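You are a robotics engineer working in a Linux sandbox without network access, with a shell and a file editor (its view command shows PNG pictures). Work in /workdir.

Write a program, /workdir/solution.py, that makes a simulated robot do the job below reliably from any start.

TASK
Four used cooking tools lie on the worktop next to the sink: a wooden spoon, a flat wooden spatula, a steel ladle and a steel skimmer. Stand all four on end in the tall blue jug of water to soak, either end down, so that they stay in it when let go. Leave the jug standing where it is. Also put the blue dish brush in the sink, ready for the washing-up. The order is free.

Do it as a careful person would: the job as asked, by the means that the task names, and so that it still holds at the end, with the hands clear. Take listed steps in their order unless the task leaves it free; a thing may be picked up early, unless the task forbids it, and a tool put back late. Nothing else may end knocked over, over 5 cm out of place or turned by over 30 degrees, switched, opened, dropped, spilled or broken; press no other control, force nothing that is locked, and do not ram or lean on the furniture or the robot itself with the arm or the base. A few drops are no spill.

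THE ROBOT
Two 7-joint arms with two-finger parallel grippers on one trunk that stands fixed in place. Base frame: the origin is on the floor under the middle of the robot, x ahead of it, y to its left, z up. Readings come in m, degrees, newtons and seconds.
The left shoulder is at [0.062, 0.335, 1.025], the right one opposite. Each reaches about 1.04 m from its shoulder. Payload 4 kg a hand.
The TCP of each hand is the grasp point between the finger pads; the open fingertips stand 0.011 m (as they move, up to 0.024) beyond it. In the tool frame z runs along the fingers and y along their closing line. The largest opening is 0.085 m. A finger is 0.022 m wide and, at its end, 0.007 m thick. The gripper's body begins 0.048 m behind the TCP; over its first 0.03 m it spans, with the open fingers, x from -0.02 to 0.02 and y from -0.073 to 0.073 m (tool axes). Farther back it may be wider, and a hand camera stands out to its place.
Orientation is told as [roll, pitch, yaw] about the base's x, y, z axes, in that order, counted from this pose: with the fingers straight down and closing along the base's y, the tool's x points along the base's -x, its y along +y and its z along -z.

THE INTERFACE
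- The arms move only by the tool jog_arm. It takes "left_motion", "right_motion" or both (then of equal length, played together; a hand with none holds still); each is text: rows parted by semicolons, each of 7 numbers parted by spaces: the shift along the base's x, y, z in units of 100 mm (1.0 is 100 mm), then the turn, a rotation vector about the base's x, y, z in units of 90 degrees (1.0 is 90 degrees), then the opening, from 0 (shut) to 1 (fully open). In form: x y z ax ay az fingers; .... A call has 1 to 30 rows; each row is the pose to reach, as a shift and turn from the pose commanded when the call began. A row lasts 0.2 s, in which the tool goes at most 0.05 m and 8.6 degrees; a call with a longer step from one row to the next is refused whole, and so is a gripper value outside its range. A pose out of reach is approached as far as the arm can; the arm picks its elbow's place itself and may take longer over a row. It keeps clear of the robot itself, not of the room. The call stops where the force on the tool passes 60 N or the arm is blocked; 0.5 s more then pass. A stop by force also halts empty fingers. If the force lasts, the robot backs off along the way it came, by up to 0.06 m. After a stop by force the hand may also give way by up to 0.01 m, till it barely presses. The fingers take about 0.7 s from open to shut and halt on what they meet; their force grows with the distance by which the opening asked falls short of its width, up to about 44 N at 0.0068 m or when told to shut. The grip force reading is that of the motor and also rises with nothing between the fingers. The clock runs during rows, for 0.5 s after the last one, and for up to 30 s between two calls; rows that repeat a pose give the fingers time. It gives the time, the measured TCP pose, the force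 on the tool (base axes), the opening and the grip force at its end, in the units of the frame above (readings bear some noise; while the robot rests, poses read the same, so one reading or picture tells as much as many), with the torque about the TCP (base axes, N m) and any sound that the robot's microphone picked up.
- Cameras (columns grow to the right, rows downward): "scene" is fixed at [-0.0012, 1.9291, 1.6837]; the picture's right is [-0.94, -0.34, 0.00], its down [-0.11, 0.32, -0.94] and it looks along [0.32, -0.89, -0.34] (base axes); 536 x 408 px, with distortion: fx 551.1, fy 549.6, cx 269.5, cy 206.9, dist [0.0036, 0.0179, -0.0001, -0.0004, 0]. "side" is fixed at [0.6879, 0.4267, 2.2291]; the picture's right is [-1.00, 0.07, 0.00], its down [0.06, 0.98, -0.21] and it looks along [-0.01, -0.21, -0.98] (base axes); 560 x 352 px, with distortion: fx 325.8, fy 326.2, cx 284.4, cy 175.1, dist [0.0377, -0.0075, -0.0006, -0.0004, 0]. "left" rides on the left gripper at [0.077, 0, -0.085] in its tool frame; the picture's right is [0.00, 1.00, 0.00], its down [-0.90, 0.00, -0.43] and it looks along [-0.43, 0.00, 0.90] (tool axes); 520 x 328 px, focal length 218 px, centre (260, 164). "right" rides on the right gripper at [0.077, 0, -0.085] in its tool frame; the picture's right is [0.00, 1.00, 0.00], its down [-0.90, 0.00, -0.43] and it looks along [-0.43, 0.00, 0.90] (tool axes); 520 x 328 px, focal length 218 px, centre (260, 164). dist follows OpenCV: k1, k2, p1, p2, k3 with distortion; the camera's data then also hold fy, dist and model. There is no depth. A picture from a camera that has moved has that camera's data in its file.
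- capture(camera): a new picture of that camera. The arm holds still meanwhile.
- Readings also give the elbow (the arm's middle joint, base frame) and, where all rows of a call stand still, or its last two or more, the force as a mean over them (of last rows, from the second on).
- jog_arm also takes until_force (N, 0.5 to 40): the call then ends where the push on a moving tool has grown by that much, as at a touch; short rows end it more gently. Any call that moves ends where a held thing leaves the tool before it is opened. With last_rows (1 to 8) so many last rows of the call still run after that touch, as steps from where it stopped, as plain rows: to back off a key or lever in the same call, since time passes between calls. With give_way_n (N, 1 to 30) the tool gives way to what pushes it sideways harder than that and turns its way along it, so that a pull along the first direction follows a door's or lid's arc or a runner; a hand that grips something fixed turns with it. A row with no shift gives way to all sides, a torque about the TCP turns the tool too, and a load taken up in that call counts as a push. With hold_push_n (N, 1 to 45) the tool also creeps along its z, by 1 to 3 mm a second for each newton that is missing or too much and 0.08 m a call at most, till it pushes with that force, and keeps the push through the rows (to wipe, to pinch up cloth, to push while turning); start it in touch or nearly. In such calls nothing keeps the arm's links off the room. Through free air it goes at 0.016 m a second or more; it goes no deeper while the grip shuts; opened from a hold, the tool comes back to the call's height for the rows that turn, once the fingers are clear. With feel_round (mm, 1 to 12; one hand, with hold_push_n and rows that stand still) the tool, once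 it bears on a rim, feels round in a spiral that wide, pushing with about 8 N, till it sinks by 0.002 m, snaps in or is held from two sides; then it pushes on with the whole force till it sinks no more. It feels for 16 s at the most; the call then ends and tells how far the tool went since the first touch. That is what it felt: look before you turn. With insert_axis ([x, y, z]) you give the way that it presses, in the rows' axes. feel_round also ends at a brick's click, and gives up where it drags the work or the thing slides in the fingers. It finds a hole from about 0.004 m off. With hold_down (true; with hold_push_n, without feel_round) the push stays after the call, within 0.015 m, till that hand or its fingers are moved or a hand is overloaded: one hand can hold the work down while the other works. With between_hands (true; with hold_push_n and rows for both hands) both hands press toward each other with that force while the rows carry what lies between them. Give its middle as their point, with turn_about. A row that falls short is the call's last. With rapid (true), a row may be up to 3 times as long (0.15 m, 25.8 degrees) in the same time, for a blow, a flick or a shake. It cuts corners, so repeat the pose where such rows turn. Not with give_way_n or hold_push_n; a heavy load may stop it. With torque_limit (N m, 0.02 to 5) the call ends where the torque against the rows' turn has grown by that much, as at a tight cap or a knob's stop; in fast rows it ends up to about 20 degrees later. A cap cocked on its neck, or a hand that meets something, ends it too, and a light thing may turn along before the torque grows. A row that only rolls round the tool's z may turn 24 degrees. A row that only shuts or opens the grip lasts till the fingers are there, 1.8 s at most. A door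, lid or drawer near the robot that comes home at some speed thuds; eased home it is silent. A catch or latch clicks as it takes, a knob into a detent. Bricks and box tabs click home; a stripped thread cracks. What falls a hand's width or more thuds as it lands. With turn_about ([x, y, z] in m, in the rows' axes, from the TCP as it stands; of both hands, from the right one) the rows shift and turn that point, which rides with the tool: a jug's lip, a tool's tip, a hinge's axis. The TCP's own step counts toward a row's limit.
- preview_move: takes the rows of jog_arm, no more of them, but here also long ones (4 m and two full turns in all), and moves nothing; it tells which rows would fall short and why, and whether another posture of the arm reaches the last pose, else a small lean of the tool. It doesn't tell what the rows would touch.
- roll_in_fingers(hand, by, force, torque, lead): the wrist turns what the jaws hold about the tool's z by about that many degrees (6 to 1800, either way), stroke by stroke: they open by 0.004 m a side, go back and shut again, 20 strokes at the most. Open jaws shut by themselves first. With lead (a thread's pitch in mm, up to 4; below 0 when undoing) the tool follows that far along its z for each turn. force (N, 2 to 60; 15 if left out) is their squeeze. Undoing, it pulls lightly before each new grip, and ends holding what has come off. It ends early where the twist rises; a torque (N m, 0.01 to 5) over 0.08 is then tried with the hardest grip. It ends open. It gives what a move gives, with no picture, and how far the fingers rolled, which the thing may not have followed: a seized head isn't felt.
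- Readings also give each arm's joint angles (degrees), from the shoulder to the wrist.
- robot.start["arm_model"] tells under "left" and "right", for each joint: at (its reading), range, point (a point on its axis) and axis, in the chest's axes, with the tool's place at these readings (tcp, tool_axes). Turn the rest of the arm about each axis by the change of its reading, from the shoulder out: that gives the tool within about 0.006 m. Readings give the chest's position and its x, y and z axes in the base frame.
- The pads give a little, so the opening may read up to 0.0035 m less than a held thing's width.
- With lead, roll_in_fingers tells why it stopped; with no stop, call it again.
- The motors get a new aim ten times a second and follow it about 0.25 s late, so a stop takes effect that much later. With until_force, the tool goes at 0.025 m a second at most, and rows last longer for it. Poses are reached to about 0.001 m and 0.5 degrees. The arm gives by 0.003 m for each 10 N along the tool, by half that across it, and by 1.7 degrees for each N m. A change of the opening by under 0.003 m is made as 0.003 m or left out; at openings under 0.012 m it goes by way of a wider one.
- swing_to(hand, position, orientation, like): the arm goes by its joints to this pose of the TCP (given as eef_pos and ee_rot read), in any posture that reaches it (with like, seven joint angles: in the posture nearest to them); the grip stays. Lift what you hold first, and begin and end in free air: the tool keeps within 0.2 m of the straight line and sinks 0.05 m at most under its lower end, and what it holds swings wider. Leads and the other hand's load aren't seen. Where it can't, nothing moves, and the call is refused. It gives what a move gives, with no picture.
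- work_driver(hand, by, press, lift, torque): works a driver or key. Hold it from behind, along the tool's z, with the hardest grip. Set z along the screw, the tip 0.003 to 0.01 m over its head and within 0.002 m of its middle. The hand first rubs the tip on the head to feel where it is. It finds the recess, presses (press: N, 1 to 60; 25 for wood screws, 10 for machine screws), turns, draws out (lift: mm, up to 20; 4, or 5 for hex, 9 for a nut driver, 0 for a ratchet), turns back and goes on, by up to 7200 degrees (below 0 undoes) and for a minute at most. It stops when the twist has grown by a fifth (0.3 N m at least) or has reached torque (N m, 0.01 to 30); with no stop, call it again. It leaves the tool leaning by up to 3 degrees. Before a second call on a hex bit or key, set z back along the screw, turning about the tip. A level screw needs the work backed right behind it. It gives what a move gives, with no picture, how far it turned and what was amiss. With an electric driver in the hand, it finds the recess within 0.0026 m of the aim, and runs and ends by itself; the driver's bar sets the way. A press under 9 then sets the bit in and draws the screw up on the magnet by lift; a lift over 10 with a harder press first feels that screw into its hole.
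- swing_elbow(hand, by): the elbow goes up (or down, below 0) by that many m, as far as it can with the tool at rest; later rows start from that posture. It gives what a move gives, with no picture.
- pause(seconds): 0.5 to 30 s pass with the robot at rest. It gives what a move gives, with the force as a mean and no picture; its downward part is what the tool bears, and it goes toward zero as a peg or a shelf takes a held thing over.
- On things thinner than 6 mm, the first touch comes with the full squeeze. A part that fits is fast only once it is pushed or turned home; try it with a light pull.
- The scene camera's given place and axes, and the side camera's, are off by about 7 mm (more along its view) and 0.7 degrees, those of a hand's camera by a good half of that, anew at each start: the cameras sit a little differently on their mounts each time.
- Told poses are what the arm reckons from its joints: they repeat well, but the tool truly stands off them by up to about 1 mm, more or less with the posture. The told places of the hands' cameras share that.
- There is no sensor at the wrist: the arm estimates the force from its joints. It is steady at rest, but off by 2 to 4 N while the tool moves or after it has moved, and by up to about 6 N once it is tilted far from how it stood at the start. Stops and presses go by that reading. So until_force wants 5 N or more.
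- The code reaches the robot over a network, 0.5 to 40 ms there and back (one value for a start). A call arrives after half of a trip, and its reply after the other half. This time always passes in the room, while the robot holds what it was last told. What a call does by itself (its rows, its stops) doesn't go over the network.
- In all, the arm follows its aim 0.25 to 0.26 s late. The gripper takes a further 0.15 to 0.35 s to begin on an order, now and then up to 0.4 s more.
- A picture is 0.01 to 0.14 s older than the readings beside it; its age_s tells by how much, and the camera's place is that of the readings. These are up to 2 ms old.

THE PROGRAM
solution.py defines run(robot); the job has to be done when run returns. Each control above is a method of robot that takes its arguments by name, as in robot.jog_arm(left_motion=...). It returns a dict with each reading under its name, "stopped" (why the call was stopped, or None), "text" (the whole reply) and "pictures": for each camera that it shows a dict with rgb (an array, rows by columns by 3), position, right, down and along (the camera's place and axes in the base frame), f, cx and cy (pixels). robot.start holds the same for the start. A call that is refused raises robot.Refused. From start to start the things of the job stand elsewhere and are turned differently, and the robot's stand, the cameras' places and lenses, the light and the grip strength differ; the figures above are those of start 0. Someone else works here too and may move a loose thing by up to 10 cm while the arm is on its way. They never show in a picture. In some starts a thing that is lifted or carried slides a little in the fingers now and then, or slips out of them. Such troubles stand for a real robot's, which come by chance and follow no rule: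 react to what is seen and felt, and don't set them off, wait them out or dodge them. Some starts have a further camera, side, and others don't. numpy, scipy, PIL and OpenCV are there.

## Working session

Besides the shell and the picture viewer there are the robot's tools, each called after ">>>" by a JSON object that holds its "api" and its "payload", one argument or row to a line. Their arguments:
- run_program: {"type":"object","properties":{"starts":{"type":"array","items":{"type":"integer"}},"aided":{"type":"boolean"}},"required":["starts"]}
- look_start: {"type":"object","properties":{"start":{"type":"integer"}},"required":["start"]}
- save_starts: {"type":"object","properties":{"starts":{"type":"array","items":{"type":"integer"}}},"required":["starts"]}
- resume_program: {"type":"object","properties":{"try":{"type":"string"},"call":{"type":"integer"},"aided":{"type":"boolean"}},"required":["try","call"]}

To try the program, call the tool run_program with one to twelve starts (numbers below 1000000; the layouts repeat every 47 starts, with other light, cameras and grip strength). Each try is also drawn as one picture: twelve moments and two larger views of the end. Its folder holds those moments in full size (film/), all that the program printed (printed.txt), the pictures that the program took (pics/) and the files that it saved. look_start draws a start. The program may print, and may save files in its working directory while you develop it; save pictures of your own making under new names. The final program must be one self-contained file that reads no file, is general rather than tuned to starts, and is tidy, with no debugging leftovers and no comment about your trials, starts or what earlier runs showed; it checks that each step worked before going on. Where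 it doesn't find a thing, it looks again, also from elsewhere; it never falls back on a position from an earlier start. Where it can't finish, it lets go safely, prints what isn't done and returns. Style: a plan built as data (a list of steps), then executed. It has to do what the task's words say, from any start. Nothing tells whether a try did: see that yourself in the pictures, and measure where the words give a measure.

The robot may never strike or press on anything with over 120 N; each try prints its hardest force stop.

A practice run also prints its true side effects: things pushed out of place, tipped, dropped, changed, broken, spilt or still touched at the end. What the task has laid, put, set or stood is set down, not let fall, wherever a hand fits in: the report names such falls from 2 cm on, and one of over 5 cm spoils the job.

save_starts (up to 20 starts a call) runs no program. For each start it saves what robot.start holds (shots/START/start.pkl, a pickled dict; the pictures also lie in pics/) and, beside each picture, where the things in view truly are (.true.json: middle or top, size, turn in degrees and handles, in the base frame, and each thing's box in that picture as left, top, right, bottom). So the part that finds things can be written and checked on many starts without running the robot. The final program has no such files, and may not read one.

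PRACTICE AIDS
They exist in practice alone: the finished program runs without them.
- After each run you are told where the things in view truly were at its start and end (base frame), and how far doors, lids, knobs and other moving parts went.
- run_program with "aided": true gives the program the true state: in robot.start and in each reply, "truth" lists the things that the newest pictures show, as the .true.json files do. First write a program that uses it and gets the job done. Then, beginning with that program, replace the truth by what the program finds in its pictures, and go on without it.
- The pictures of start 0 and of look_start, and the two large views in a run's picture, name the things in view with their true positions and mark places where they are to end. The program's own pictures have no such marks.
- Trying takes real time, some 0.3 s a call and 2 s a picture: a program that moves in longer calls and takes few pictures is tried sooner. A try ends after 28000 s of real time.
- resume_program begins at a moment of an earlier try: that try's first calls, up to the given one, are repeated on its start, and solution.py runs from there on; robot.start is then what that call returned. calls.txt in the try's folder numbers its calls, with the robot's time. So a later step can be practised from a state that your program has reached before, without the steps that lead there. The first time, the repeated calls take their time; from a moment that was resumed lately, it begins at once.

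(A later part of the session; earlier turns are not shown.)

```bash
cd /workdir; cat src/c_arm.py src/d_world.py
```

```text
# ---------------------------------------------------------------- the arms

CAMERA_PLACE = np.array([0.077, 0.0, -0.085])
CAMERA_AXES = np.array([[0.0, -0.902, -0.431], [1.0, 0.0, 0.0], [0.0, -0.431, 0.902]])


def fingertip_reach(opening):
    """How far the fingertips stand beyond the TCP."""
    return 0.0245 - 0.057 * (1 - np.sqrt(1 - ((opening / 2 - 0.005) / 0.057) ** 2))


def euler_zyz(m, sign):
    return (np.arctan2(sign * m[..., 1, 2], sign * m[..., 0, 2]),
            sign * np.arccos(np.clip(m[..., 2, 2], -1, 1)),
            np.arctan2(sign * m[..., 2, 1], -sign * m[..., 2, 0]))


class Arm:
    """One arm: its kinematics, its newest readings and its plain motions."""

    UPPER, FORE, HAND = 0.4208, 0.3143, 0.3095
    STRETCH = 0.729
    SWIVELS = np.radians(np.arange(-80.0, 81.0, 10.0)) + 1e-3

    def __init__(self, robot, side):
        self.robot, self.side = robot, side
        model = robot.start["arm_model"][side]
        chest = frame(robot.start["chest position"], np.transpose(robot.start["chest axes"]))
        self.model_joints = np.array(model["at"])
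        self.limits = np.array(model["range"])
        self.joint_points = carry(chest, np.array(model["point"]))
        self.joint_axes = unit(np.array(model["axis"]) @ chest[:3, :3].T)
        self.model_tcp = chest @ frame(model["tcp"], np.transpose(model["tool_axes"]))
        self.shoulder = np.append(self.joint_points[0, :2], self.joint_points[1, 2])
        mirror = np.sign(self.joint_axes[0, 2])
        self.signs = np.array([mirror, 1, -mirror, 1, -mirror, 1, -mirror])
        self.opening = 0.085
        self.read(robot.start)

    def read(self, reply):
        angles = Rotation.from_euler("xyz", reply[self.side + "_ee_rot"], degrees=True)
        self.pose = frame(reply[self.side + "_eef_pos"], angles.as_matrix() @ FINGERS_DOWN)
        self.joints = np.array(reply[self.side + "_joint angles"])
        self.width = reply[self.side + "_gripper_width"]
        self.force = np.array(reply[self.side + "_wrist_force"])
        self.reply = reply
        return reply["stopped"]

    def forward(self, joints):
        """Elbow places and TCP poses for rows of joint angles."""
        pose = np.tile(np.eye(4), (len(joints), 1, 1))
        for i, (point, axis) in enumerate(zip(self.joint_points, self.joint_axes)):
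            if i == 3:
                elbow = carry(pose, point)
            step = np.tile(np.eye(4), (len(joints), 1, 1))
            step[:, :3, :3] = turn(axis, joints[:, i] - self.model_joints[i])
            step[:, :3, 3] = point - step[:, :3, :3] @ point
            pose = pose @ step
        return elbow, pose @ self.model_tcp

    def extension(self, pose):
        """Distance from the shoulder to the wrist at this TCP pose."""
        return np.linalg.norm(pose[..., :3, 3] - self.HAND * pose[..., :3, 2] - self.shoulder, axis=-1)

    def postures(self, pose):
        """Joint angles that reach a pose with the elbow up, the easiest first, and their strain."""
        if not 0.27 < self.extension(pose) < self.STRETCH:
            return np.zeros((0, 7)), np.zeros(0)
        reach = pose[:3, 3] - self.HAND * pose[:3, 2] - self.shoulder
        d, along = np.linalg.norm(reach), unit(reach)
        rise = unit(UP - along * along[2])
        run = (d * d + self.UPPER ** 2 - self.FORE ** 2) / (2 * d)
        elbow = run * along + np.sqrt(self.UPPER ** 2 - run ** 2) * (
            np.outer(np.cos(self.SWIVELS), rise) + np.outer(np.sin(self.SWIVELS), np.cross(along, rise)))
        upper, fore = unit(elbow), unit(reach - elbow)
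        hinge = unit(np.cross(upper, fore))
        at_shoulder = np.stack([np.cross(hinge, upper), hinge, upper], -1)
        at_wrist = np.stack([np.cross(hinge, fore), hinge, fore], 1) @ pose[:3, :3] @ np.diag([-1.0, -1.0, 1.0])
        bend = np.arccos(np.sum(upper * fore, -1))
        joints = np.degrees(np.vstack([np.stack([*euler_zyz(at_shoulder, a), bend, *euler_zyz(at_wrist, b)], -1)
                                       for a in (1, -1) for b in (1, -1)])) * self.signs
        room = np.minimum(joints - self.limits[:, 0], self.limits[:, 1] - joints)
        strain = (np.tile(self.SWIVELS, 4) ** 2 + ((joints[:, [0, 2, 4]] / 120) ** 2).sum(1)
                  + (np.clip(1 - room / 25, 0, None) ** 2).sum(1))
        order = [i for i in np.argsort(strain) if room[i].min() > 4]
        return joints[order], strain[order]

    def rows(self, poses):
        return "; ".join(" ".join("%.4f" % v for v in (*shift * 10, *spin / (np.pi / 2), self.opening / 0.085))
                         for shift, spin in (difference(self.pose, pose) for pose in poses))

    def glide(self, waypoints, step=0.025, step_degrees=5.0, **options):
        """Go through the waypoints in straight lines; gives the reason for a stop, or None."""
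        poses = []
        for waypoint in waypoints:
            poses += between(poses[-1] if poses else self.pose, waypoint, step, step_degrees)
        for first in range(0, len(poses), 30):
            batch = poses[first:first + 30]
            if first and np.linalg.norm(batch[0][:3, 3] - self.pose[:3, 3]) > step + 0.015:
                return "fell short"
            stopped = self.read(self.robot.jog_arm(**{self.side + "_motion": self.rows(batch)}, **options))
            if stopped:
                return stopped
        return None

    def set_fingers(self, opening):
        self.opening = opening
        self.read(self.robot.jog_arm(**{self.side + "_motion": self.rows([self.pose] * 3)}))

    def swing(self, pose, joints):
        m = pose[:3, :3] @ FINGERS_DOWN
        yaw = np.degrees(np.arctan2(m[1, 0], m[0, 0]))
        m = turn(UP, -yaw) @ m
        angles = [np.degrees(np.arctan2(-m[1, 2], m[1, 1])), np.degrees(np.arctan2(-m[2, 0], m[0, 0])), yaw]
        return self.read(self.robot.swing_to(hand=self.side, position=pose[:3, 3].tolist(),
                                             orientation=[float(a) for a in angles], like=joints.tolist()))


# ---------------------------------------------------------------- what is where, and what is in the way

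def finger_balls(opening):
    tip = fingertip_reach(opening)
    return np.array([[x, side * (opening / 2 + 0.004), tip - back, 0.005]
                     for side in (1, -1) for x in (0.006, -0.006) for back in (0.005, 0.017, 0.029)])


def hand_balls(opening):
    tip = fingertip_reach(opening)
    links = [[0, side * y, z, r] for side in (1, -1)
             for y, z, r in ((opening / 2 + 0.011, tip - 0.05, 0.016), (0.022 + 0.42 * opening, -0.047, 0.019),
                             (0.042 + 0.13 * opening, -0.072, 0.02), (0, -0.06, 0.021))]
    cameras = [[0.082, 0.01, -0.103, 0.02], [0.082, -0.01, -0.103, 0.02], [0.055, 0, -0.12, 0.015],
               [0.055, 0.025, -0.16, 0.026], [0.055, -0.025, -0.16, 0.026]]
    return np.vstack([links, cameras, [0, 0, -0.095, 0.034], beads([0, 0, -0.13], [0, 0, -0.31], 0.046)])


def link_balls(arm, elbows, poses):
    """Balls round the upper arm and the forearm, for each of a stack of postures."""
    wrists = poses[:, :3, 3] - arm.HAND * poses[:, :3, 2]
    t = np.linspace(0, 1, 6)[None, :, None]
    centres = np.concatenate([arm.shoulder + (0.3 + 0.7 * t) * (elbows - arm.shoulder)[:, None],
                              elbows[:, None] + t * (wrists - elbows)[:, None]], 1)
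    return np.concatenate([centres, np.full((*centres.shape[:2], 1), 0.06)], -1)


def ride(poses, balls):
    """Balls that ride on each of a stack of poses."""
    radii = np.broadcast_to(balls[:, 3:], (len(poses), len(balls), 1))
    return np.concatenate([carry(poses, balls[:, :3]), radii], -1)


def gap_to_boxes(points, radii, boxes):
    out = np.maximum(boxes[:, 0] - points[..., None, :], points[..., None, :] - boxes[:, 1])
    distance = np.linalg.norm(np.maximum(out, 0), axis=-1) + np.minimum(out.max(-1), 0)
    return (distance.min(-1) - radii).min(-1)


def gap_to_balls(balls, others):
    if not len(others):
        return np.full(len(balls), 1.0)
    points = balls[..., :3]
    square = (points ** 2).sum(-1)[..., None] + (others[:, :3] ** 2).sum(-1) - 2 * points @ others[:, :3].T
    return (np.sqrt(np.maximum(square, 0)) - others[:, 3] - balls[..., 3:]).min((-1, -2))


class World:
    """The places of the room and its things. Gaps are told for stacks of balls, one value for each stack row."""

    def __init__(self):
        self.kitchen = None
        self.jug = None
        self.lying = {}
        self.soaking = {}
        self.clutter = np.zeros((0, 4))

    def local(self, points):
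        return carry(np.linalg.inv(self.kitchen), points)

    def furniture_gap(self, balls):
        return gap_to_boxes(self.local(balls[..., :3]), balls[..., 3], FURNITURE)

    def jug_gap(self, balls):
        if self.jug is None:
            return np.full(len(balls), 1.0)
        offset = balls[..., :3] - self.jug[:3, 3]
        section = np.stack([np.hypot(offset[..., 0], offset[..., 1]), offset[..., 2]], -1)
        wall = gap_to_boxes(section, balls[..., 3], np.array([[[JUG_INNER, 0], [JUG_OUTER, JUG_RIM]]]))
        return np.minimum(wall, gap_to_balls(balls, carry_balls(self.jug, JUG_FITTINGS)))

    def balls_of(self, places, but=None):
        return np.vstack([np.zeros((0, 4))] + [carry_balls(pose, thing.balls) for thing, pose in places.items() if thing != but])

    def soaking_gap(self, balls):
        return gap_to_balls(balls, self.balls_of(self.soaking))

    def lying_gap(self, balls, but=None):
        return gap_to_balls(balls, np.vstack([self.clutter, self.balls_of(self.lying, but)]))

    def loose_gap(self, balls, but=None):
        return np.minimum.reduce([self.jug_gap(balls), self.soaking_gap(balls), self.lying_gap(balls, but)])

    def gap(self, balls, but=None):
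        return np.minimum(self.furniture_gap(balls), self.loose_gap(balls, but))

    def over_worktop(self, points, margin):
        """Whether points lie over the bare worktop beside the sink, by this margin."""
        x, y = np.moveaxis(self.local(points), -1, 0)[:2]
        return (x > FRONT_EDGE + margin) & (x < WALL - margin) & (y > END_EDGE + margin) & (y < -0.27 - margin)
```

```bash
cd /workdir; cat src/e_plan.py
```

```text
# ---------------------------------------------------------------- planning

@dataclass
class Grasp:
    arm: Arm
    thing: object
    pose: np.ndarray      # the TCP as the fingers shut
    hold: np.ndarray      # the thing in the hand's frame
    opening: float
    floor_gap: float      # the lowest fingertip corner over the worktop
    way: tuple            # station, flip, pitch, roll, skew
    cost: float


def make_grasp(arm, thing, place, way):
    """The grasp at a station along the handle, with the hand pitched along it, rolled about it and skewed across it."""
    station, flip, pitch, roll, skew = way
    line = unit(place[:3, 0] * [1, 1, 0])
    x = turn(UP, skew) @ line * flip
    axes = np.c_[x, np.cross(x, UP), -UP] @ turn(EX, roll) @ turn(EY, pitch)
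    contact = carry(place, thing.spine(station))
    width = thing.handle_width
    slack = 0.026 if thing is BRUSH else 0.02
    opening = min(0.085, (width + 0.022 * abs(np.sin(np.radians(skew)))) / np.cos(np.radians(skew)) + slack)
    shut = fingertip_reach(width)
    droop = max(0.011 * abs(axes[2, 0]) + (w / 2 + 0.007) * abs(axes[2, 1]) + (shut - fingertip_reach(w)) * axes[2, 2]
                for w in np.linspace(width, opening, 4))
    room = contact[2] - WORKTOP - droop
    bite = min(0.014 if thing is BRUSH else 0.008, (room - 0.0008) / -axes[2, 2])
    pose = frame(contact + axes[:, 2] * (bite - shut), axes)
    aligned = frame(contact) @ frame([0, 0, 0], turn(UP, skew)) @ frame(-contact) @ place
    if thing is BRUSH:
        cost = (abs(station - 0.14) / 0.05) ** 2 + (pitch / 35) ** 2 + (roll / 15) ** 2 + (skew / 20) ** 2
        cost += 4 * max(0.0, 1 - bite / 0.008) + 100 * (bite < 0.002)
    else:
        play = np.clip((contact[2] - WORKTOP - 0.001) / 0.003, 0.3, 2.5)
        cost = abs(station - thing.neck + 0.017) / 0.05 + (pitch / 8 / max(play, 0.7)) ** 2 + (roll / 4 / play) ** 2 + (skew / 12) ** 2
    return Grasp(arm, thing, pose, np.linalg.inv(pose) @ aligned, opening, room + bite * axes[2, 2], way, cost + 0.2 * (flip < 0))


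def back_off(pose, distance):
    return shifted(pose, -distance * pose[:3, 2])


def lifted(arm, pose, height):
    """A pose higher up, drawn toward the shoulder as far as the arm's length demands."""
    inward = unit((arm.shoulder - pose[:3, 3]) * [1, 1, 0])
    for pull in np.arange(0.0, 0.2, 0.005):
        result = shifted(pose, height * UP + pull * inward)
        if arm.extension(result) < min(arm.STRETCH - 0.003, max(arm.extension(pose), 0.715)):
            break
    return result


class Planner:
    """Chooses grasps, places and ways that the arms reach and that keep clear of the room."""

    def __init__(self, world, arms):
        self.world, self.arms = world, arms

    def posture(self, arm, poses, near=None):
        """Joint angles for the first pose from which the arm can go through all the poses, or None."""
        joints, cost = arm.postures(poses[0])
        if near is not None and len(joints):
            cost = cost + (((joints - near) / 150) ** 2).sum(1)
        now, alive = joints, np.ones(len(joints), bool)
        for pose in poses[1:]:
            options, strain = arm.postures(pose)
            if not len(options) or not len(joints):
                return None
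            jump = np.abs(now[:, None] - options).max(-1)
            pick = (jump + 10 * strain).argmin(1)
            alive &= jump[np.arange(len(now)), pick] < 75
            now, cost = options[pick], cost + strain[pick] / len(poses)
        for i in [i for i in np.argsort(cost) if alive[i]][:8]:
            if self.world.gap(link_balls(arm, *arm.forward(np.array([joints[i], now[i]])))).min() > 0.03:
                return joints[i]
        return None

    def hand_gap(self, poses, opening, but=None):
        """The least gap of the hand; its fingertips may come down to the furniture."""
        poses = np.array(poses)
        return min(self.world.gap(ride(poses, hand_balls(opening)), but).min(),
                   self.world.loose_gap(ride(poses, finger_balls(opening)), but).min() + 0.004)

    def grasp_is_free(self, grasp):
        arm, pose = grasp.arm, grasp.pose
        if arm.extension(pose) > arm.STRETCH - 0.005:
            return False
        poses = [lifted(arm, pose, 0.05), lifted(arm, pose, 0.025), pose]
        if self.hand_gap(poses, grasp.opening, grasp.thing) < 0.006:
            return False
        own = carry_balls(pose @ grasp.hold, grasp.thing.balls)
        if gap_to_balls(ride(pose[None], hand_balls(grasp.opening)), own)[0] < 0.003:
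            return False
        if grasp.way[4] and not self.may_swivel(grasp):
            return False
        return self.posture(arm, poses) is not None

    def may_swivel(self, grasp):
        """Whether the thing has room to turn into line as the fingers shut on it askew."""
        sweep = between(self.world.lying[grasp.thing], grasp.pose @ grasp.hold, 1.0, 8.0)
        balls = ride(np.array([shifted(pose, 0.02 * UP) for pose in sweep]), grasp.thing.balls)
        return self.world.gap(balls, grasp.thing).min() > 0.003

    def nearest_arm(self, point):
        return min(self.arms, key=lambda arm: np.linalg.norm(arm.shoulder - point))

    def finishers(self, thing):
        """The arms that may take a thing to its goal."""
        return self.arms if thing is BRUSH else [self.nearest_arm(self.world.jug[:3, 3])]

    def grasps(self, arms, thing, place, ways, limit):
        """The free grasps among the ways, the soundest first."""
        options = [make_grasp(arm, thing, place, way) for way in ways for arm in arms]
        options = [g for g in options if g.cost < limit and g.arm.extension(g.pose) < g.arm.STRETCH]
        for grasp in options:
            grasp.cost += 30 * max(0.0, grasp.arm.extension(grasp.pose) - 0.7)
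        return (g for g in sorted(options, key=lambda g: g.cost) if self.grasp_is_free(g))

    # -- ways through the air

    def body_gap(self, arm, joints, load):
        """Gaps of the arm, its hand and its load from everything, for rows of joint angles."""
        elbows, poses = arm.forward(joints)
        riders = np.vstack([hand_balls(arm.width), finger_balls(arm.width)[::3], load])
        balls = np.concatenate([ride(poses, riders), link_balls(arm, elbows, poses)], 1)
        other = next(a for a in self.arms if a is not arm)
        robot = np.vstack([link_balls(other, *other.forward(other.joints[None]))[0], carry_balls(other.pose, hand_balls(other.width)),
                           beads(other.shoulder, other.shoulder - 0.28 * UP, 0.06)])
        column = beads(arm.shoulder + 0.05 * UP, arm.shoulder - 0.28 * UP, 0.06)
        return np.minimum.reduce([self.world.gap(balls), gap_to_boxes(balls[..., :3], balls[..., 3], TRUNK),
                                  gap_to_balls(balls, robot), gap_to_balls(balls[:, :len(riders)], column)])

    def route(self, arm, goal, load):
        """Postures between which straight joint moves lead clear of everything to the goal, or None."""
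        start = arm.joints
        at_ends = self.body_gap(arm, np.array([start, goal]), load)

        def clear(corners):
            path = np.vstack([np.linspace(a, b, int(np.abs(b - a).max() / 4) + 2) for a, b in zip(corners, corners[1:])])
            from_ends = np.abs(path[:, None] - [start, goal]).max(-1)
            wanted = np.minimum(0.035, (at_ends - 0.004 + 0.0006 * from_ends).min(1))
            if len(load) and not self.over_furniture(arm.forward(path)[1][:, :3, 3]):
                return False
            return all((self.body_gap(arm, path[k::4], load) > wanted[k::4]).all() for k in range(min(4, len(path))))

        if clear([start, goal]):
            return [goal]
        random = np.random.default_rng(0)
        for spread in np.repeat([8, 15, 25, 40], 40):
            shares = np.sort(random.uniform(0, 1, random.integers(1, 3)))
            detour = random.normal(0, spread, 7) * [0.6, 0.6, 0.4, 0.8, 0.5, 1, 0.5] - spread * np.eye(7)[1]
            vias = np.clip(start + np.outer(shares, goal - start) + detour, arm.limits[:, 0] + 12, arm.limits[:, 1] - 5)
            if clear([start, *vias, goal]):
                return [*vias, goal]
        return None

    def over_furniture(self, points):
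        """Whether a load on this path stays over the worktop or the sink, as far as its ends do."""
        x, y = self.world.local(points).T[:2]
        inside = np.minimum(x - FRONT_EDGE, y - END_EDGE)
        return inside.min() > min(0.05, inside[0] - 0.02, inside[-1] - 0.02)

    def vantage(self, arm, target, distance, axes, load, column=0.0):
        """A pose near these axes from which the hand's camera sees the target, and its posture."""
        sideways = unit(np.cross(target - arm.shoulder, UP))
        sight = unit(CAMERA_AXES @ [column, -0.15, 1.0])
        for tilt, farther in itertools.product((0, 10, 20, 30, 40, 50), (0.0, 0.05, 0.1)):
            leaning = turn(sideways, tilt) @ axes
            pose = frame(target - leaning @ (CAMERA_PLACE + (distance + farther) * sight), leaning)
            joints = self.posture(arm, [pose], arm.joints)
            if joints is not None and self.body_gap(arm, joints[None], load)[0] > 0.03:
                return pose, joints
        return None

    # -- into the jug

    def insertion(self, arm, thing, hold, quick=False):
        """TCP poses that lower a tool, loop first, into the jug and lean it on the rim; None if there are none."""
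        floor = self.world.jug[:3, 3] + JUG_FLOOR * UP
        away = bearing(floor - arm.shoulder)
        if np.linalg.norm((floor - arm.shoulder)[:2]) > 1.06:
            return None
        taken = [bearing(pose[:3, 0]) for pose in self.world.soaking.values()]
        face = -np.sign(hold[2, 2])
        from_hand = np.linalg.inv(hold)
        options = []
        for side, approach, lean, tip_in in itertools.product(range(-100, 101, 20), range(-45, 46, 15), (21, 17, 12, 7), (0, 7, 14)):
            if abs(side - approach) > 75:
                continue
            toward, back = heading(away + side), -heading(away + approach) * face
            upright = np.c_[UP, np.cross(back, UP), back]
            tilts = [turn(np.cross(heading(away), UP), tip_in), turn(np.cross(heading(away), UP), tip_in / 3),
                     turn(np.cross(UP, toward), 3), turn(np.cross(UP, toward), lean)]
            tips = [floor - 0.008 * toward + (JUG_RIM + 0.015) * UP, floor - 0.02 * toward + 0.09 * UP,
                    floor - 0.028 * toward, floor - 0.028 * toward]
            poses = np.array([frame(tip, tilt @ upright) @ from_hand for tip, tilt in zip(tips, tilts)])
            stretch = arm.extension(poses).max()
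            if stretch < arm.STRETCH - 0.004:
                crowding = sum(max(0.0, 1 - abs(wrap(away + side - other)) / 45) for other in taken)
                cost = ((abs(side) - 20) / 60) ** 2 + (approach / 60) ** 2 + ((side - approach) / 90) ** 2 + 3 * crowding
                options.append((cost + ((21 - lean) / 8) ** 2 + tip_in / 20 + 20 * max(0.0, stretch - 0.71), poses))
        best, least = None, np.inf
        for cost, poses in sorted(options, key=lambda option: option[0]):
            if cost >= least or (quick and best is not None):
                break
            cost += self.insertion_risk(thing, hold, poses)
            if cost < least and self.posture(arm, poses) is not None:
                best, least = poses, cost
        return best

    def insertion_risk(self, thing, hold, poses):
        """A cost for passing near the jug, the wall and the tools that already stand in it."""
        world = self.world
        path = np.array([poses[0]] + [p for a, b in zip(poses, poses[1:]) for p in between(a, b, 0.025, 7.0)])
        hand = ride(np.array([*path, back_off(poses[-1], 0.04)]), np.vstack([hand_balls(0.03), finger_balls(0.02)]))
        tool = ride(path @ hold, thing.balls)
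        firm = min(world.jug_gap(hand).min() - 0.003, world.jug_gap(tool).min() + 0.003,
                   world.furniture_gap(hand).min() - 0.01, world.furniture_gap(tool[:, 8:]).min() - 0.006)
        if firm < 0:
            return np.inf
        nearness = [max(0.0, 1 - firm / 0.008), max(0.0, 1 - world.soaking_gap(hand).min() / 0.015),
                    max(0.0, 1 - world.soaking_gap(tool[:-2]).min() / 0.008), max(0.0, -world.soaking_gap(tool[-2:]).min() / 0.008)]
        return np.dot([1.0, 2.0, 1.0, 0.5], np.square(nearness))

    # -- into the sink, or onto the worktop

    def sink_placement(self, arm, hold):
        """TCP poses over the sink and on its floor that lay the brush down; None if there are none."""
        options = []
        for x, y, yaw, tilt in itertools.product(np.linspace(-0.1, 0.1, 7), np.linspace(-0.13, 0.13, 7), range(0, 360, 15), (0, 7, -7, 14, -14)):
            ends = np.abs([x, y]) + np.abs(heading(float(yaw))[:2]) * BRUSH.length / 2
            spare = (np.array(SINK_HALF) - 0.045 - ends).min()
            if spare > 0:
                rise = abs(np.sin(np.radians(tilt))) * BRUSH.length / 2
                place = self.world.kitchen @ frame([x, y, SINK_FLOOR + rise], turn(UP, yaw) @ turn(EY, tilt)) @ frame([-BRUSH.length / 2, 0, 0])
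                pose = place @ np.linalg.inv(hold)
                if arm.extension(pose) < arm.STRETCH - 0.005:
                    askew = wrap(bearing(pose[:3, 0] + pose[:3, 2] * [1, 1, 0]) - bearing(pose[:3, 3] - arm.shoulder))
                    options.append((abs(tilt) / 5 + (askew / 120) ** 2 - 10 * min(spare, 0.03) + 30 * max(0.0, arm.extension(pose) - 0.7), pose))
        for _, pose in sorted(options, key=lambda option: option[0]):
            if self.hand_gap([pose], 0.05) < 0.012:
                continue
            poses = [lifted(arm, pose, height) for height in (0.22, 0.15, 0.08, 0.03)] + [pose]
            if (self.hand_gap(poses[:-1], 0.05) > 0.02 and self.world.gap(ride(np.array(poses[:-1]) @ hold, BRUSH.balls)).min() > 0.02
                    and self.posture(arm, poses) is not None):
                return np.array(poses)
        return None

    def final_move(self, thing, place, limit):
        """The soundest grasp from which the thing can go straight to its goal, or None."""
        if thing is BRUSH:
            ways = itertools.product((0.11, 0.14, 0.165), (1, -1), range(0, 51, 10), range(-24, 25, 8), (0, 15, -15))
        else:
            ways = itertools.product([thing.neck - 0.017], [1], range(-15, 16, 5), range(-12, 13, 4), [0])
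        failures = dict.fromkeys(self.arms, 0)
        for grasp in self.grasps(self.finishers(thing), thing, place, ways, limit):
            if failures[grasp.arm] < 5:
                if (self.sink_placement(grasp.arm, grasp.hold) if thing is BRUSH
                        else self.insertion(grasp.arm, thing, grasp.hold, quick=True)) is not None:
                    return grasp
                failures[grasp.arm] += 1
        return None

    def relay_grasps(self, thing):
        stations = (0.05, 0.08, 0.11, 0.14, 0.165) if thing is BRUSH else (0.055, 0.1, 0.15, 0.19, thing.neck - 0.017)
        rolls = range(-24, 25, 8)
        ways = itertools.product(stations, (1, -1), range(0, 56, 5 if thing is BRUSH else 10), rolls, range(-60, 61, 15))
        return self.grasps(self.arms, thing, self.world.lying[thing], ways, 60)

    def relay_place(self, grasp):
        """The TCP pose at which this grasp can lay the thing down handily for the final move, or None."""
        world, thing, arm = self.world, grasp.thing, grasp.arm
        held = grasp.pose @ grasp.hold
        middle = carry(held, thing.spine(thing.length / 2)) * [1, 1, 0]
        options = []
        for x, y, yaw in itertools.product(np.arange(-0.22, 0.2, 0.04), np.arange(-0.9, -0.3, 0.04), range(-120, 121, 20)):
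            spot = carry(world.kitchen, np.array([x, y, 0]))
            move = frame(spot, turn(UP, yaw)) @ frame(-middle)
            pose, place = move @ grasp.pose, move @ held
            neck = carry(place, thing.spine(0.14 if thing is BRUSH else thing.neck))
            distance = min(np.linalg.norm((neck - a.shoulder)[:2]) for a in self.finishers(thing))
            if arm.extension(pose) < arm.STRETCH - 0.01 and world.over_worktop(carry(place, thing.balls[:, :3]), 0.035).all():
                options.append((np.linalg.norm(spot - middle) + abs(yaw) / 300 + 4 * max(0.0, distance - 0.64), pose, place))
        tried = 0
        for _, pose, place in sorted(options, key=lambda option: option[0]):
            balls = carry_balls(place, thing.balls)[None]
            poses = [lifted(arm, pose, 0.05), pose]
            if (world.lying_gap(balls, thing)[0] > 0.025 and world.jug_gap(balls)[0] > 0.05
                    and self.hand_gap(poses, grasp.opening, thing) > 0.006 and self.posture(arm, poses) is not None):
                if self.final_move(thing, place, 1.5) is not None:
                    return pose
                tried += 1
                if tried > 12:
                    break
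        return None

    def next_move(self, thing):
        """A grasp, and the pose at which to lay the thing down again if it cannot yet go to its goal."""
        grasp = self.final_move(thing, self.world.lying[thing], 5.0 if thing is BRUSH else 1.5)
        if grasp is not None:
            return grasp, None
        for grasp in itertools.islice(self.relay_grasps(thing), 12):
            pose = self.relay_place(grasp)
            if pose is not None:
                return grasp, pose
        raise Trouble("no way to take the %s" % thing.name)
```

```bash
cd /workdir; cat dev/aided_job.py dev/tconv.py dev/vis.py dev/mont.py
```

```text
import pickle
np.set_printoptions(precision=4,suppress=True,linewidth=200)
NO_LOAD=np.zeros((0,4))
class Job:
    def __init__(self, robot):
        self.robot=robot; self.arms=[Arm(robot,'left'),Arm(robot,'right')]; self.world=World(); self.planner=Planner(self.world,self.arms)
        self.T={t['name']:t for t in robot.start['truth']}; self.n=0; self.load={a:NO_LOAD for a in self.arms}; self.held=None
        self.sync()
    def sync(self):
        w=self.world; w.kitchen=true_pose(self.T['sink bowl inside']); w.jug=true_pose(self.T['enamel jug'])
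        for n,th in THINGS.items():
            t=self.T[n]
            if th is self.held or th in w.soaking:
                w.lying.pop(th,None)
                if th in w.soaking:
                    c=np.array(t['centre']); el=np.radians(t['tilt']-90); d=unit((c-w.jug[:3,3])*[1,1,0]); x=d*np.cos(el)+UP*abs(np.sin(el))
                    y=heading(t['yaw']+180.); y=unit(y-x*(x@y)); w.soaking[th]=frame(c-x*th.length/2,np.c_[x,y,np.cross(x,y)])
            else: w.lying[th]=true_pose(t)
    def shot(self, cam, tag):
        r=self.robot.capture(camera=cam); self.n+=1
        old=dict(self.T); self.T.update({t['name']:t for t in r['truth']})
        for n,t in self.T.items():
            if n in old and 'centre' in t and (self.held is None or n!=self.held.name) and np.linalg.norm(np.subtract(t['centre'],old[n]['centre']))>0.004 and not(n in THINGS and THINGS[n] in self.world.soaking): print('   MOVED',n,old[n]['centre'],t['centre'],t.get('yaw'),t.get('tilt'),'at',tag)
        pickle.dump(dict(pictures=r['pictures'],truth=self.T,tag=tag,poses={a.side:(a.pose,a.width) for a in self.arms}),open('cap_%03d_%s.pkl'%(self.n,tag),'wb'))
        self.sync()
    def inhand(self,g,tag):
        self.shot(g.arm.side,tag); t=self.T[g.thing.name]
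        mid=np.array([g.thing.length/2,0,0.02 if g.thing is BRUSH else 0]); want=carry(g.arm.pose@g.hold,mid)
        print('   hold',tag,'off(mm, hand)',np.round(1000*g.arm.pose[:3,:3].T@(t['centre']-want)),'tilt',t['tilt'],'w',g.arm.width,g.arm.reply[g.arm.side+'_grasp_force'],'t',g.arm.reply['t'])
    def travel(self, arm, pose, joints=None):
        if joints is None: joints=self.planner.posture(arm,[pose],arm.joints)
        if joints is None: raise Trouble('out of reach')
        route=self.planner.route(arm,joints,self.load[arm])
        if route is None: raise Trouble('no route')
        stops=[]
        for a,b in zip([arm.joints]+route,route):
            for n in range(1,8):
                z=arm.forward(np.linspace(a,b,6*n+1))[1][:,2,3]
                if np.abs(b-a).max()/n<100 and all(z[6*k:6*k+7].min()>min(z[6*k],z[6*k+6])-0.03 for k in range(n)): break
            stops+=list(np.linspace(a,b,n+1)[1:])
        poses=arm.forward(np.array(stops))[1]; poses[-1]=pose
        for q,p in zip(stops,poses):
            try: s=arm.swing(p,q)
            except self.robot.Refused as e:
                print('   refused',arm.joints,q); s=arm.glide(list(arm.forward(np.linspace(arm.joints,q,6)[1:-1])[1])+[p])
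            if s: raise Trouble('swing: '+s)
            if np.abs(arm.joints-q).max()>20: print('   posture off',arm.joints,q)
    def glide(self,arm,poses,**kw):
        s=arm.glide(poses,**kw); e=difference(arm.pose,poses[-1])
        if s or np.linalg.norm(e[0])>0.003: print('   glide',s and s[:70],e[0],np.degrees(np.linalg.norm(e[1])).round(1),arm.joints,arm.force)
        return s
    def park(self,arm):
        s=np.sign(arm.shoulder[1])
        self.travel(arm,frame([0.42,0.42*s,1.3],turn(UP,-25*s)@turn(EY,-45)@turn(UP,180)@FINGERS_DOWN))
    def survey(self):
        for arm in self.arms:
            s=np.sign(arm.shoulder[1])
            for az in (45,0,-30):
                self.travel(arm,frame(arm.shoulder*[1,1,0]+0.42*heading(az*s*1.)+1.33*UP,turn(UP,az*s)@turn(EY,-40)@turn(UP,180)@FINGERS_DOWN)); self.shot(arm.side,'survey')
            self.park(arm)
    def touch(self,arm,pose,step=0.0012):
        s=arm.glide([pose],step=step,until_force=6); return s
    def pick(self,g):
        arm,th=g.arm,g.thing
        arm.set_fingers(0.085)
        v=self.planner.vantage(arm,carry(self.world.lying[th],th.spine(th.length*0.6)),0.24,g.pose[:3,:3],NO_LOAD)
        if v is None: print('   no vantage')
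        else: self.travel(arm,*v); self.shot(arm.side,'look_'+th.name.split()[-1])
        return g
    def take(self,g):
        arm,th=g.arm,g.thing
        arm.set_fingers(g.opening)
        poses=[lifted(arm,g.pose,0.05),lifted(arm,g.pose,0.025),g.pose]
        self.travel(arm,poses[0],self.planner.posture(arm,poses,arm.joints)); self.shot(arm.side,'hover_'+th.name.split()[-1])
        if np.linalg.norm(self.world.lying[th][:3,3]-(g.pose@g.hold)[:3,3])>0.004 and not g.way[4]: raise Trouble('moved')
        low=shifted(g.pose,0.005*UP); self.glide(arm,[poses[1],low],step=0.012); self.glide(arm,[low])
        if g.floor_gap<0.003:
            s=self.touch(arm,shifted(g.pose,-0.01*UP)); print('   touch',bool(s),arm.pose[:3,3]-g.pose[:3,3],arm.force)
        else: self.glide(arm,[g.pose],step=0.004)
        arm.set_fingers(0.0); self.held=th; print('   shut',arm.pose[:3,3]-g.pose[:3,3],arm.force)
        g.hold=np.linalg.inv(arm.pose)@g.pose@g.hold; g.hold[1,3]-=carry(g.hold,th.spine(g.way[0]))[1]; g.pose=arm.pose.copy()
        self.inhand(g,'shut_'+th.name.split()[-1])
        if th is SKIMMER and SPATULA in self.world.lying: pass
        self.glide(arm,[lifted(arm,arm.pose,0.03),lifted(arm,arm.pose,0.07)],step=0.012)
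        self.load[arm]=carry_balls(g.hold,th.balls); self.inhand(g,'lift_'+th.name.split()[-1])
        if arm.width<0.004: self.held=None; self.load[arm]=NO_LOAD; raise Trouble('lost')
    def release(self,g,opening):
        g.arm.set_fingers(opening); self.held=None; self.load[g.arm]=NO_LOAD
    def to_jug(self,g):
        arm,th=g.arm,g.thing; w=self.world; n=th.name.split()[-1]
        rim=w.jug[:3,3]+0.15*UP; az=bearing(rim-arm.shoulder)
        sd=np.sign(self.world.local(rim)[1]+0.62); v=self.planner.vantage(arm,rim,0.33,turn(UP,az+12*sd)@turn(EY,-65)@turn(UP,180)@FINGERS_DOWN,self.load[arm],column=0.65*sd)
        if v is None: print('   no jug vantage')
        else: self.travel(arm,*v); self.inhand(g,'jugview_'+n)
        poses=self.planner.insertion(arm,th,g.hold)
        if poses is None: raise Trouble('no insertion')
        fin=poses[-1]@g.hold; print('   plan lean az',round(wrap(bearing(fin[:3,0])-az)),'lean',round(np.degrees(np.arccos(fin[2,0]))),'risk',self.planner.insertion_risk(th,g.hold,poses).round(2))
        self.travel(arm,poses[0],self.planner.posture(arm,poses,arm.joints)); self.inhand(g,'entry_'+n)
        other=[a for a in self.arms if a is not arm][0]
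        s=self.glide(arm,[poses[1]],step=0.005,until_force=6); self.inhand(g,'mid_'+n)
        s=self.glide(arm,[shifted(poses[2],0.012*UP)],step=0.003,until_force=6)
        s=self.touch(arm,shifted(poses[2],-0.012*UP)); print('   floor',bool(s),arm.pose[:3,3]-poses[2][:3,3],arm.force)
        dz=(arm.pose[2,3]-poses[2][2,3]+0.002)*UP
        
        self.glide(arm,[shifted(poses[2],dz),shifted(poses[3],dz)],step=0.006,step_degrees=2); self.inhand(g,'lean_'+n); before=self.T[th.name]['centre']
        self.release(g,0.032); w.soaking[th]=None
        self.glide(arm,[back_off(arm.pose,0.05),back_off(arm.pose,0.11)],step=0.01); self.shot(arm.side,'after_'+n)
        arm.set_fingers(0.085)
        v=self.planner.vantage(arm,w.jug[:3,3]+0.2*UP,0.22,turn(UP,az)@turn(EY,-65)@turn(UP,180)@FINGERS_DOWN,NO_LOAD)
        if v: self.travel(arm,*v); self.shot(arm.side,'check_'+n)
        print('   drop',round(before[2]-self.T[th.name]['centre'][2],3),'jug',self.T['enamel jug']['centre'],self.T['enamel jug']['yaw'],self.T['enamel jug']['tilt'])
        for k in w.soaking:
            t=self.T[k.name]; d=np.array(t['centre'])-w.jug[:3,3]; print('     in jug',k.name,'az',round(wrap(bearing(d)-az)),'rho %.3f'%np.hypot(*d[:2]),'lean',180-t['tilt'],'yaw',round(wrap(t['yaw']-az)),t['foot_top_z'])
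    def to_sink(self,g):
        arm=g.arm; poses=self.planner.sink_placement(arm,g.hold)
        if poses is None: raise Trouble('no sink place')
        self.travel(arm,poses[0],self.planner.posture(arm,poses,arm.joints)); self.inhand(g,'oversink')
        self.glide(arm,[*poses[1:-1],shifted(poses[-1],0.015*UP)],step=0.012)
        s=self.touch(arm,shifted(poses[-1],-0.02*UP),0.0015); print('   sink floor',bool(s),arm.pose[:3,3]-poses[-1][:3,3],arm.force)
        self.glide(arm,[shifted(arm.pose,0.0015*UP)]); self.inhand(g,'insink')
        self.release(g,0.05); self.glide(arm,list(poses[-2::-1]),step=0.015); self.shot(arm.side,'after_brush')
    def lay(self,g,pose):
        arm=g.arm; poses=[lifted(arm,pose,0.07),lifted(arm,pose,0.025),shifted(pose,0.008*UP)]
        self.travel(arm,poses[0],self.planner.posture(arm,poses,arm.joints)); self.inhand(g,'overspot')
        self.glide(arm,poses[1:],step=0.012); self.touch(arm,shifted(pose,-0.008*UP)); self.glide(arm,[shifted(arm.pose,0.0015*UP)])
        self.release(g,min(g.opening,0.05)); self.glide(arm,poses[1::-1],step=0.012); self.shot(arm.side,'laid')
    def do(self,th):
        last=None
        for k in range(5):
            try:
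                g,spot=self.planner.next_move(th)
                for a in self.arms:
                    if a is not g.arm and a is self.busy: self.park(a)
                self.busy=g.arm
                self.pick(g); g2,spot=self.planner.next_move(th)
                if g2.arm is not g.arm: continue
                g=g2; print(th.name,g.arm.side,g.way,'relay' if spot is not None else '')
                self.take(g)
                if spot is not None: self.lay(g,spot); continue
                (self.to_sink if th is BRUSH else self.to_jug)(g); return
            except (Trouble,self.robot.Refused) as e:
                print('TROUBLE',e)
                if self.held is not None and g.arm.width>0.004: raise
                self.held=None; self.load[g.arm]=NO_LOAD; self.shot('side','trouble'); print(self.T[th.name])
def run(robot):
    j=Job(robot); j.busy=None
    for th in (SPATULA,LADLE,SKIMMER,SPOON): j.do(th)
    j.shot('scene','end')

THINGS = {t.name: t for t in (SPATULA, SPOON, LADLE, SKIMMER, BRUSH)}
def true_pose(t):
    n=t['name']
    if n=='sink bowl inside': return frame([*t['top'][:2],0],turn(UP,t['yaw']+90))
    if n=='enamel jug': return frame([*t['centre'][:2],t['foot_top_z'][0]],turn(UP,t['yaw']))@frame([-0.025,0,0])
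    if n=='dish brush': return frame([*t['centre'][:2],t['centre'][2]-0.02],turn(UP,t['yaw']))@frame([-0.125,0,0])
    th=THINGS[n]
    R=turn(UP,t['yaw']+90)@turn(EY,-(t['tilt']-90))
    return frame(t['centre'],R)@frame([-th.length/2,0,0])
import numpy as np, cv2, pickle
def cap(f):
    r=pickle.load(open(f,'rb')); return list(r['pictures'].values())[0]
def project(c,P):
    d=np.asarray(P,float)-c['position']; z=d@c['along']; x=d@c['right']/z; y=d@c['down']/z
    if 'dist' in c:
        k1,k2,p1,p2,k3=c['dist']; r2=x*x+y*y; g=1+k1*r2+k2*r2**2+k3*r2**3
        x,y=x*g+2*p1*x*y+p2*(r2+2*x*x), y*g+p1*(r2+2*y*y)+2*p2*x*y
    return np.stack([c['cx']+c['f']*x, c['cy']+c.get('fy',c['f'])*y],-1)
def ray(c,u,v):
    d=c['along']+c['right']*(u-c['cx'])/c['f']+c['down']*(v-c['cy'])/c.get('fy',c['f']); return d/np.linalg.norm(d)
def tri(obs):
    A=np.zeros((3,3));b=np.zeros(3)
    for c,u,v in obs:
        d=ray(c,u,v); M=np.eye(3)-np.outer(d,d); A+=M; b+=M@c['position']
    return np.linalg.solve(A,b)
def ortho(c,o,a,b,na,nb,res):
    I,J=np.meshgrid(np.arange(na),np.arange(nb))
    P=np.asarray(o)+I[...,None]*res*np.asarray(a)+J[...,None]*res*np.asarray(b)
    uv=project(c,P).astype(np.float32)-0.5
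    return cv2.remap(c['rgb'],uv[...,0],uv[...,1],cv2.INTER_CUBIC)
import sys, cv2, numpy as np, pickle
def load(f):
    if f.endswith('.pkl'):
        r=pickle.load(open(f,'rb')); return list(r['pictures'].values())[0]['rgb'][...,::-1].copy()
    return cv2.imread(f)
out,cols,sc=sys.argv[1],int(sys.argv[2]),float(sys.argv[3])
ims=[load(f) for f in sys.argv[4:]]
h=max(i.shape[0] for i in ims); w=max(i.shape[1] for i in ims)
L=[]
for f,i in zip(sys.argv[4:],ims):
    c=np.zeros((h,w,3),np.uint8); c[:i.shape[0],:i.shape[1]]=i
    c=cv2.resize(c,None,fx=sc,fy=sc,interpolation=cv2.INTER_CUBIC if sc>1 else cv2.INTER_AREA)
    cv2.putText(c,f.split('/')[-1][:40],(3,12),0,0.4,(0,255,255),1); L.append(c)
while len(L)%cols: L.append(np.zeros_like(L[0]))
cv2.imwrite(out,np.vstack([np.hstack(L[r:r+cols]) for r in range(0,len(L),cols)]))
```

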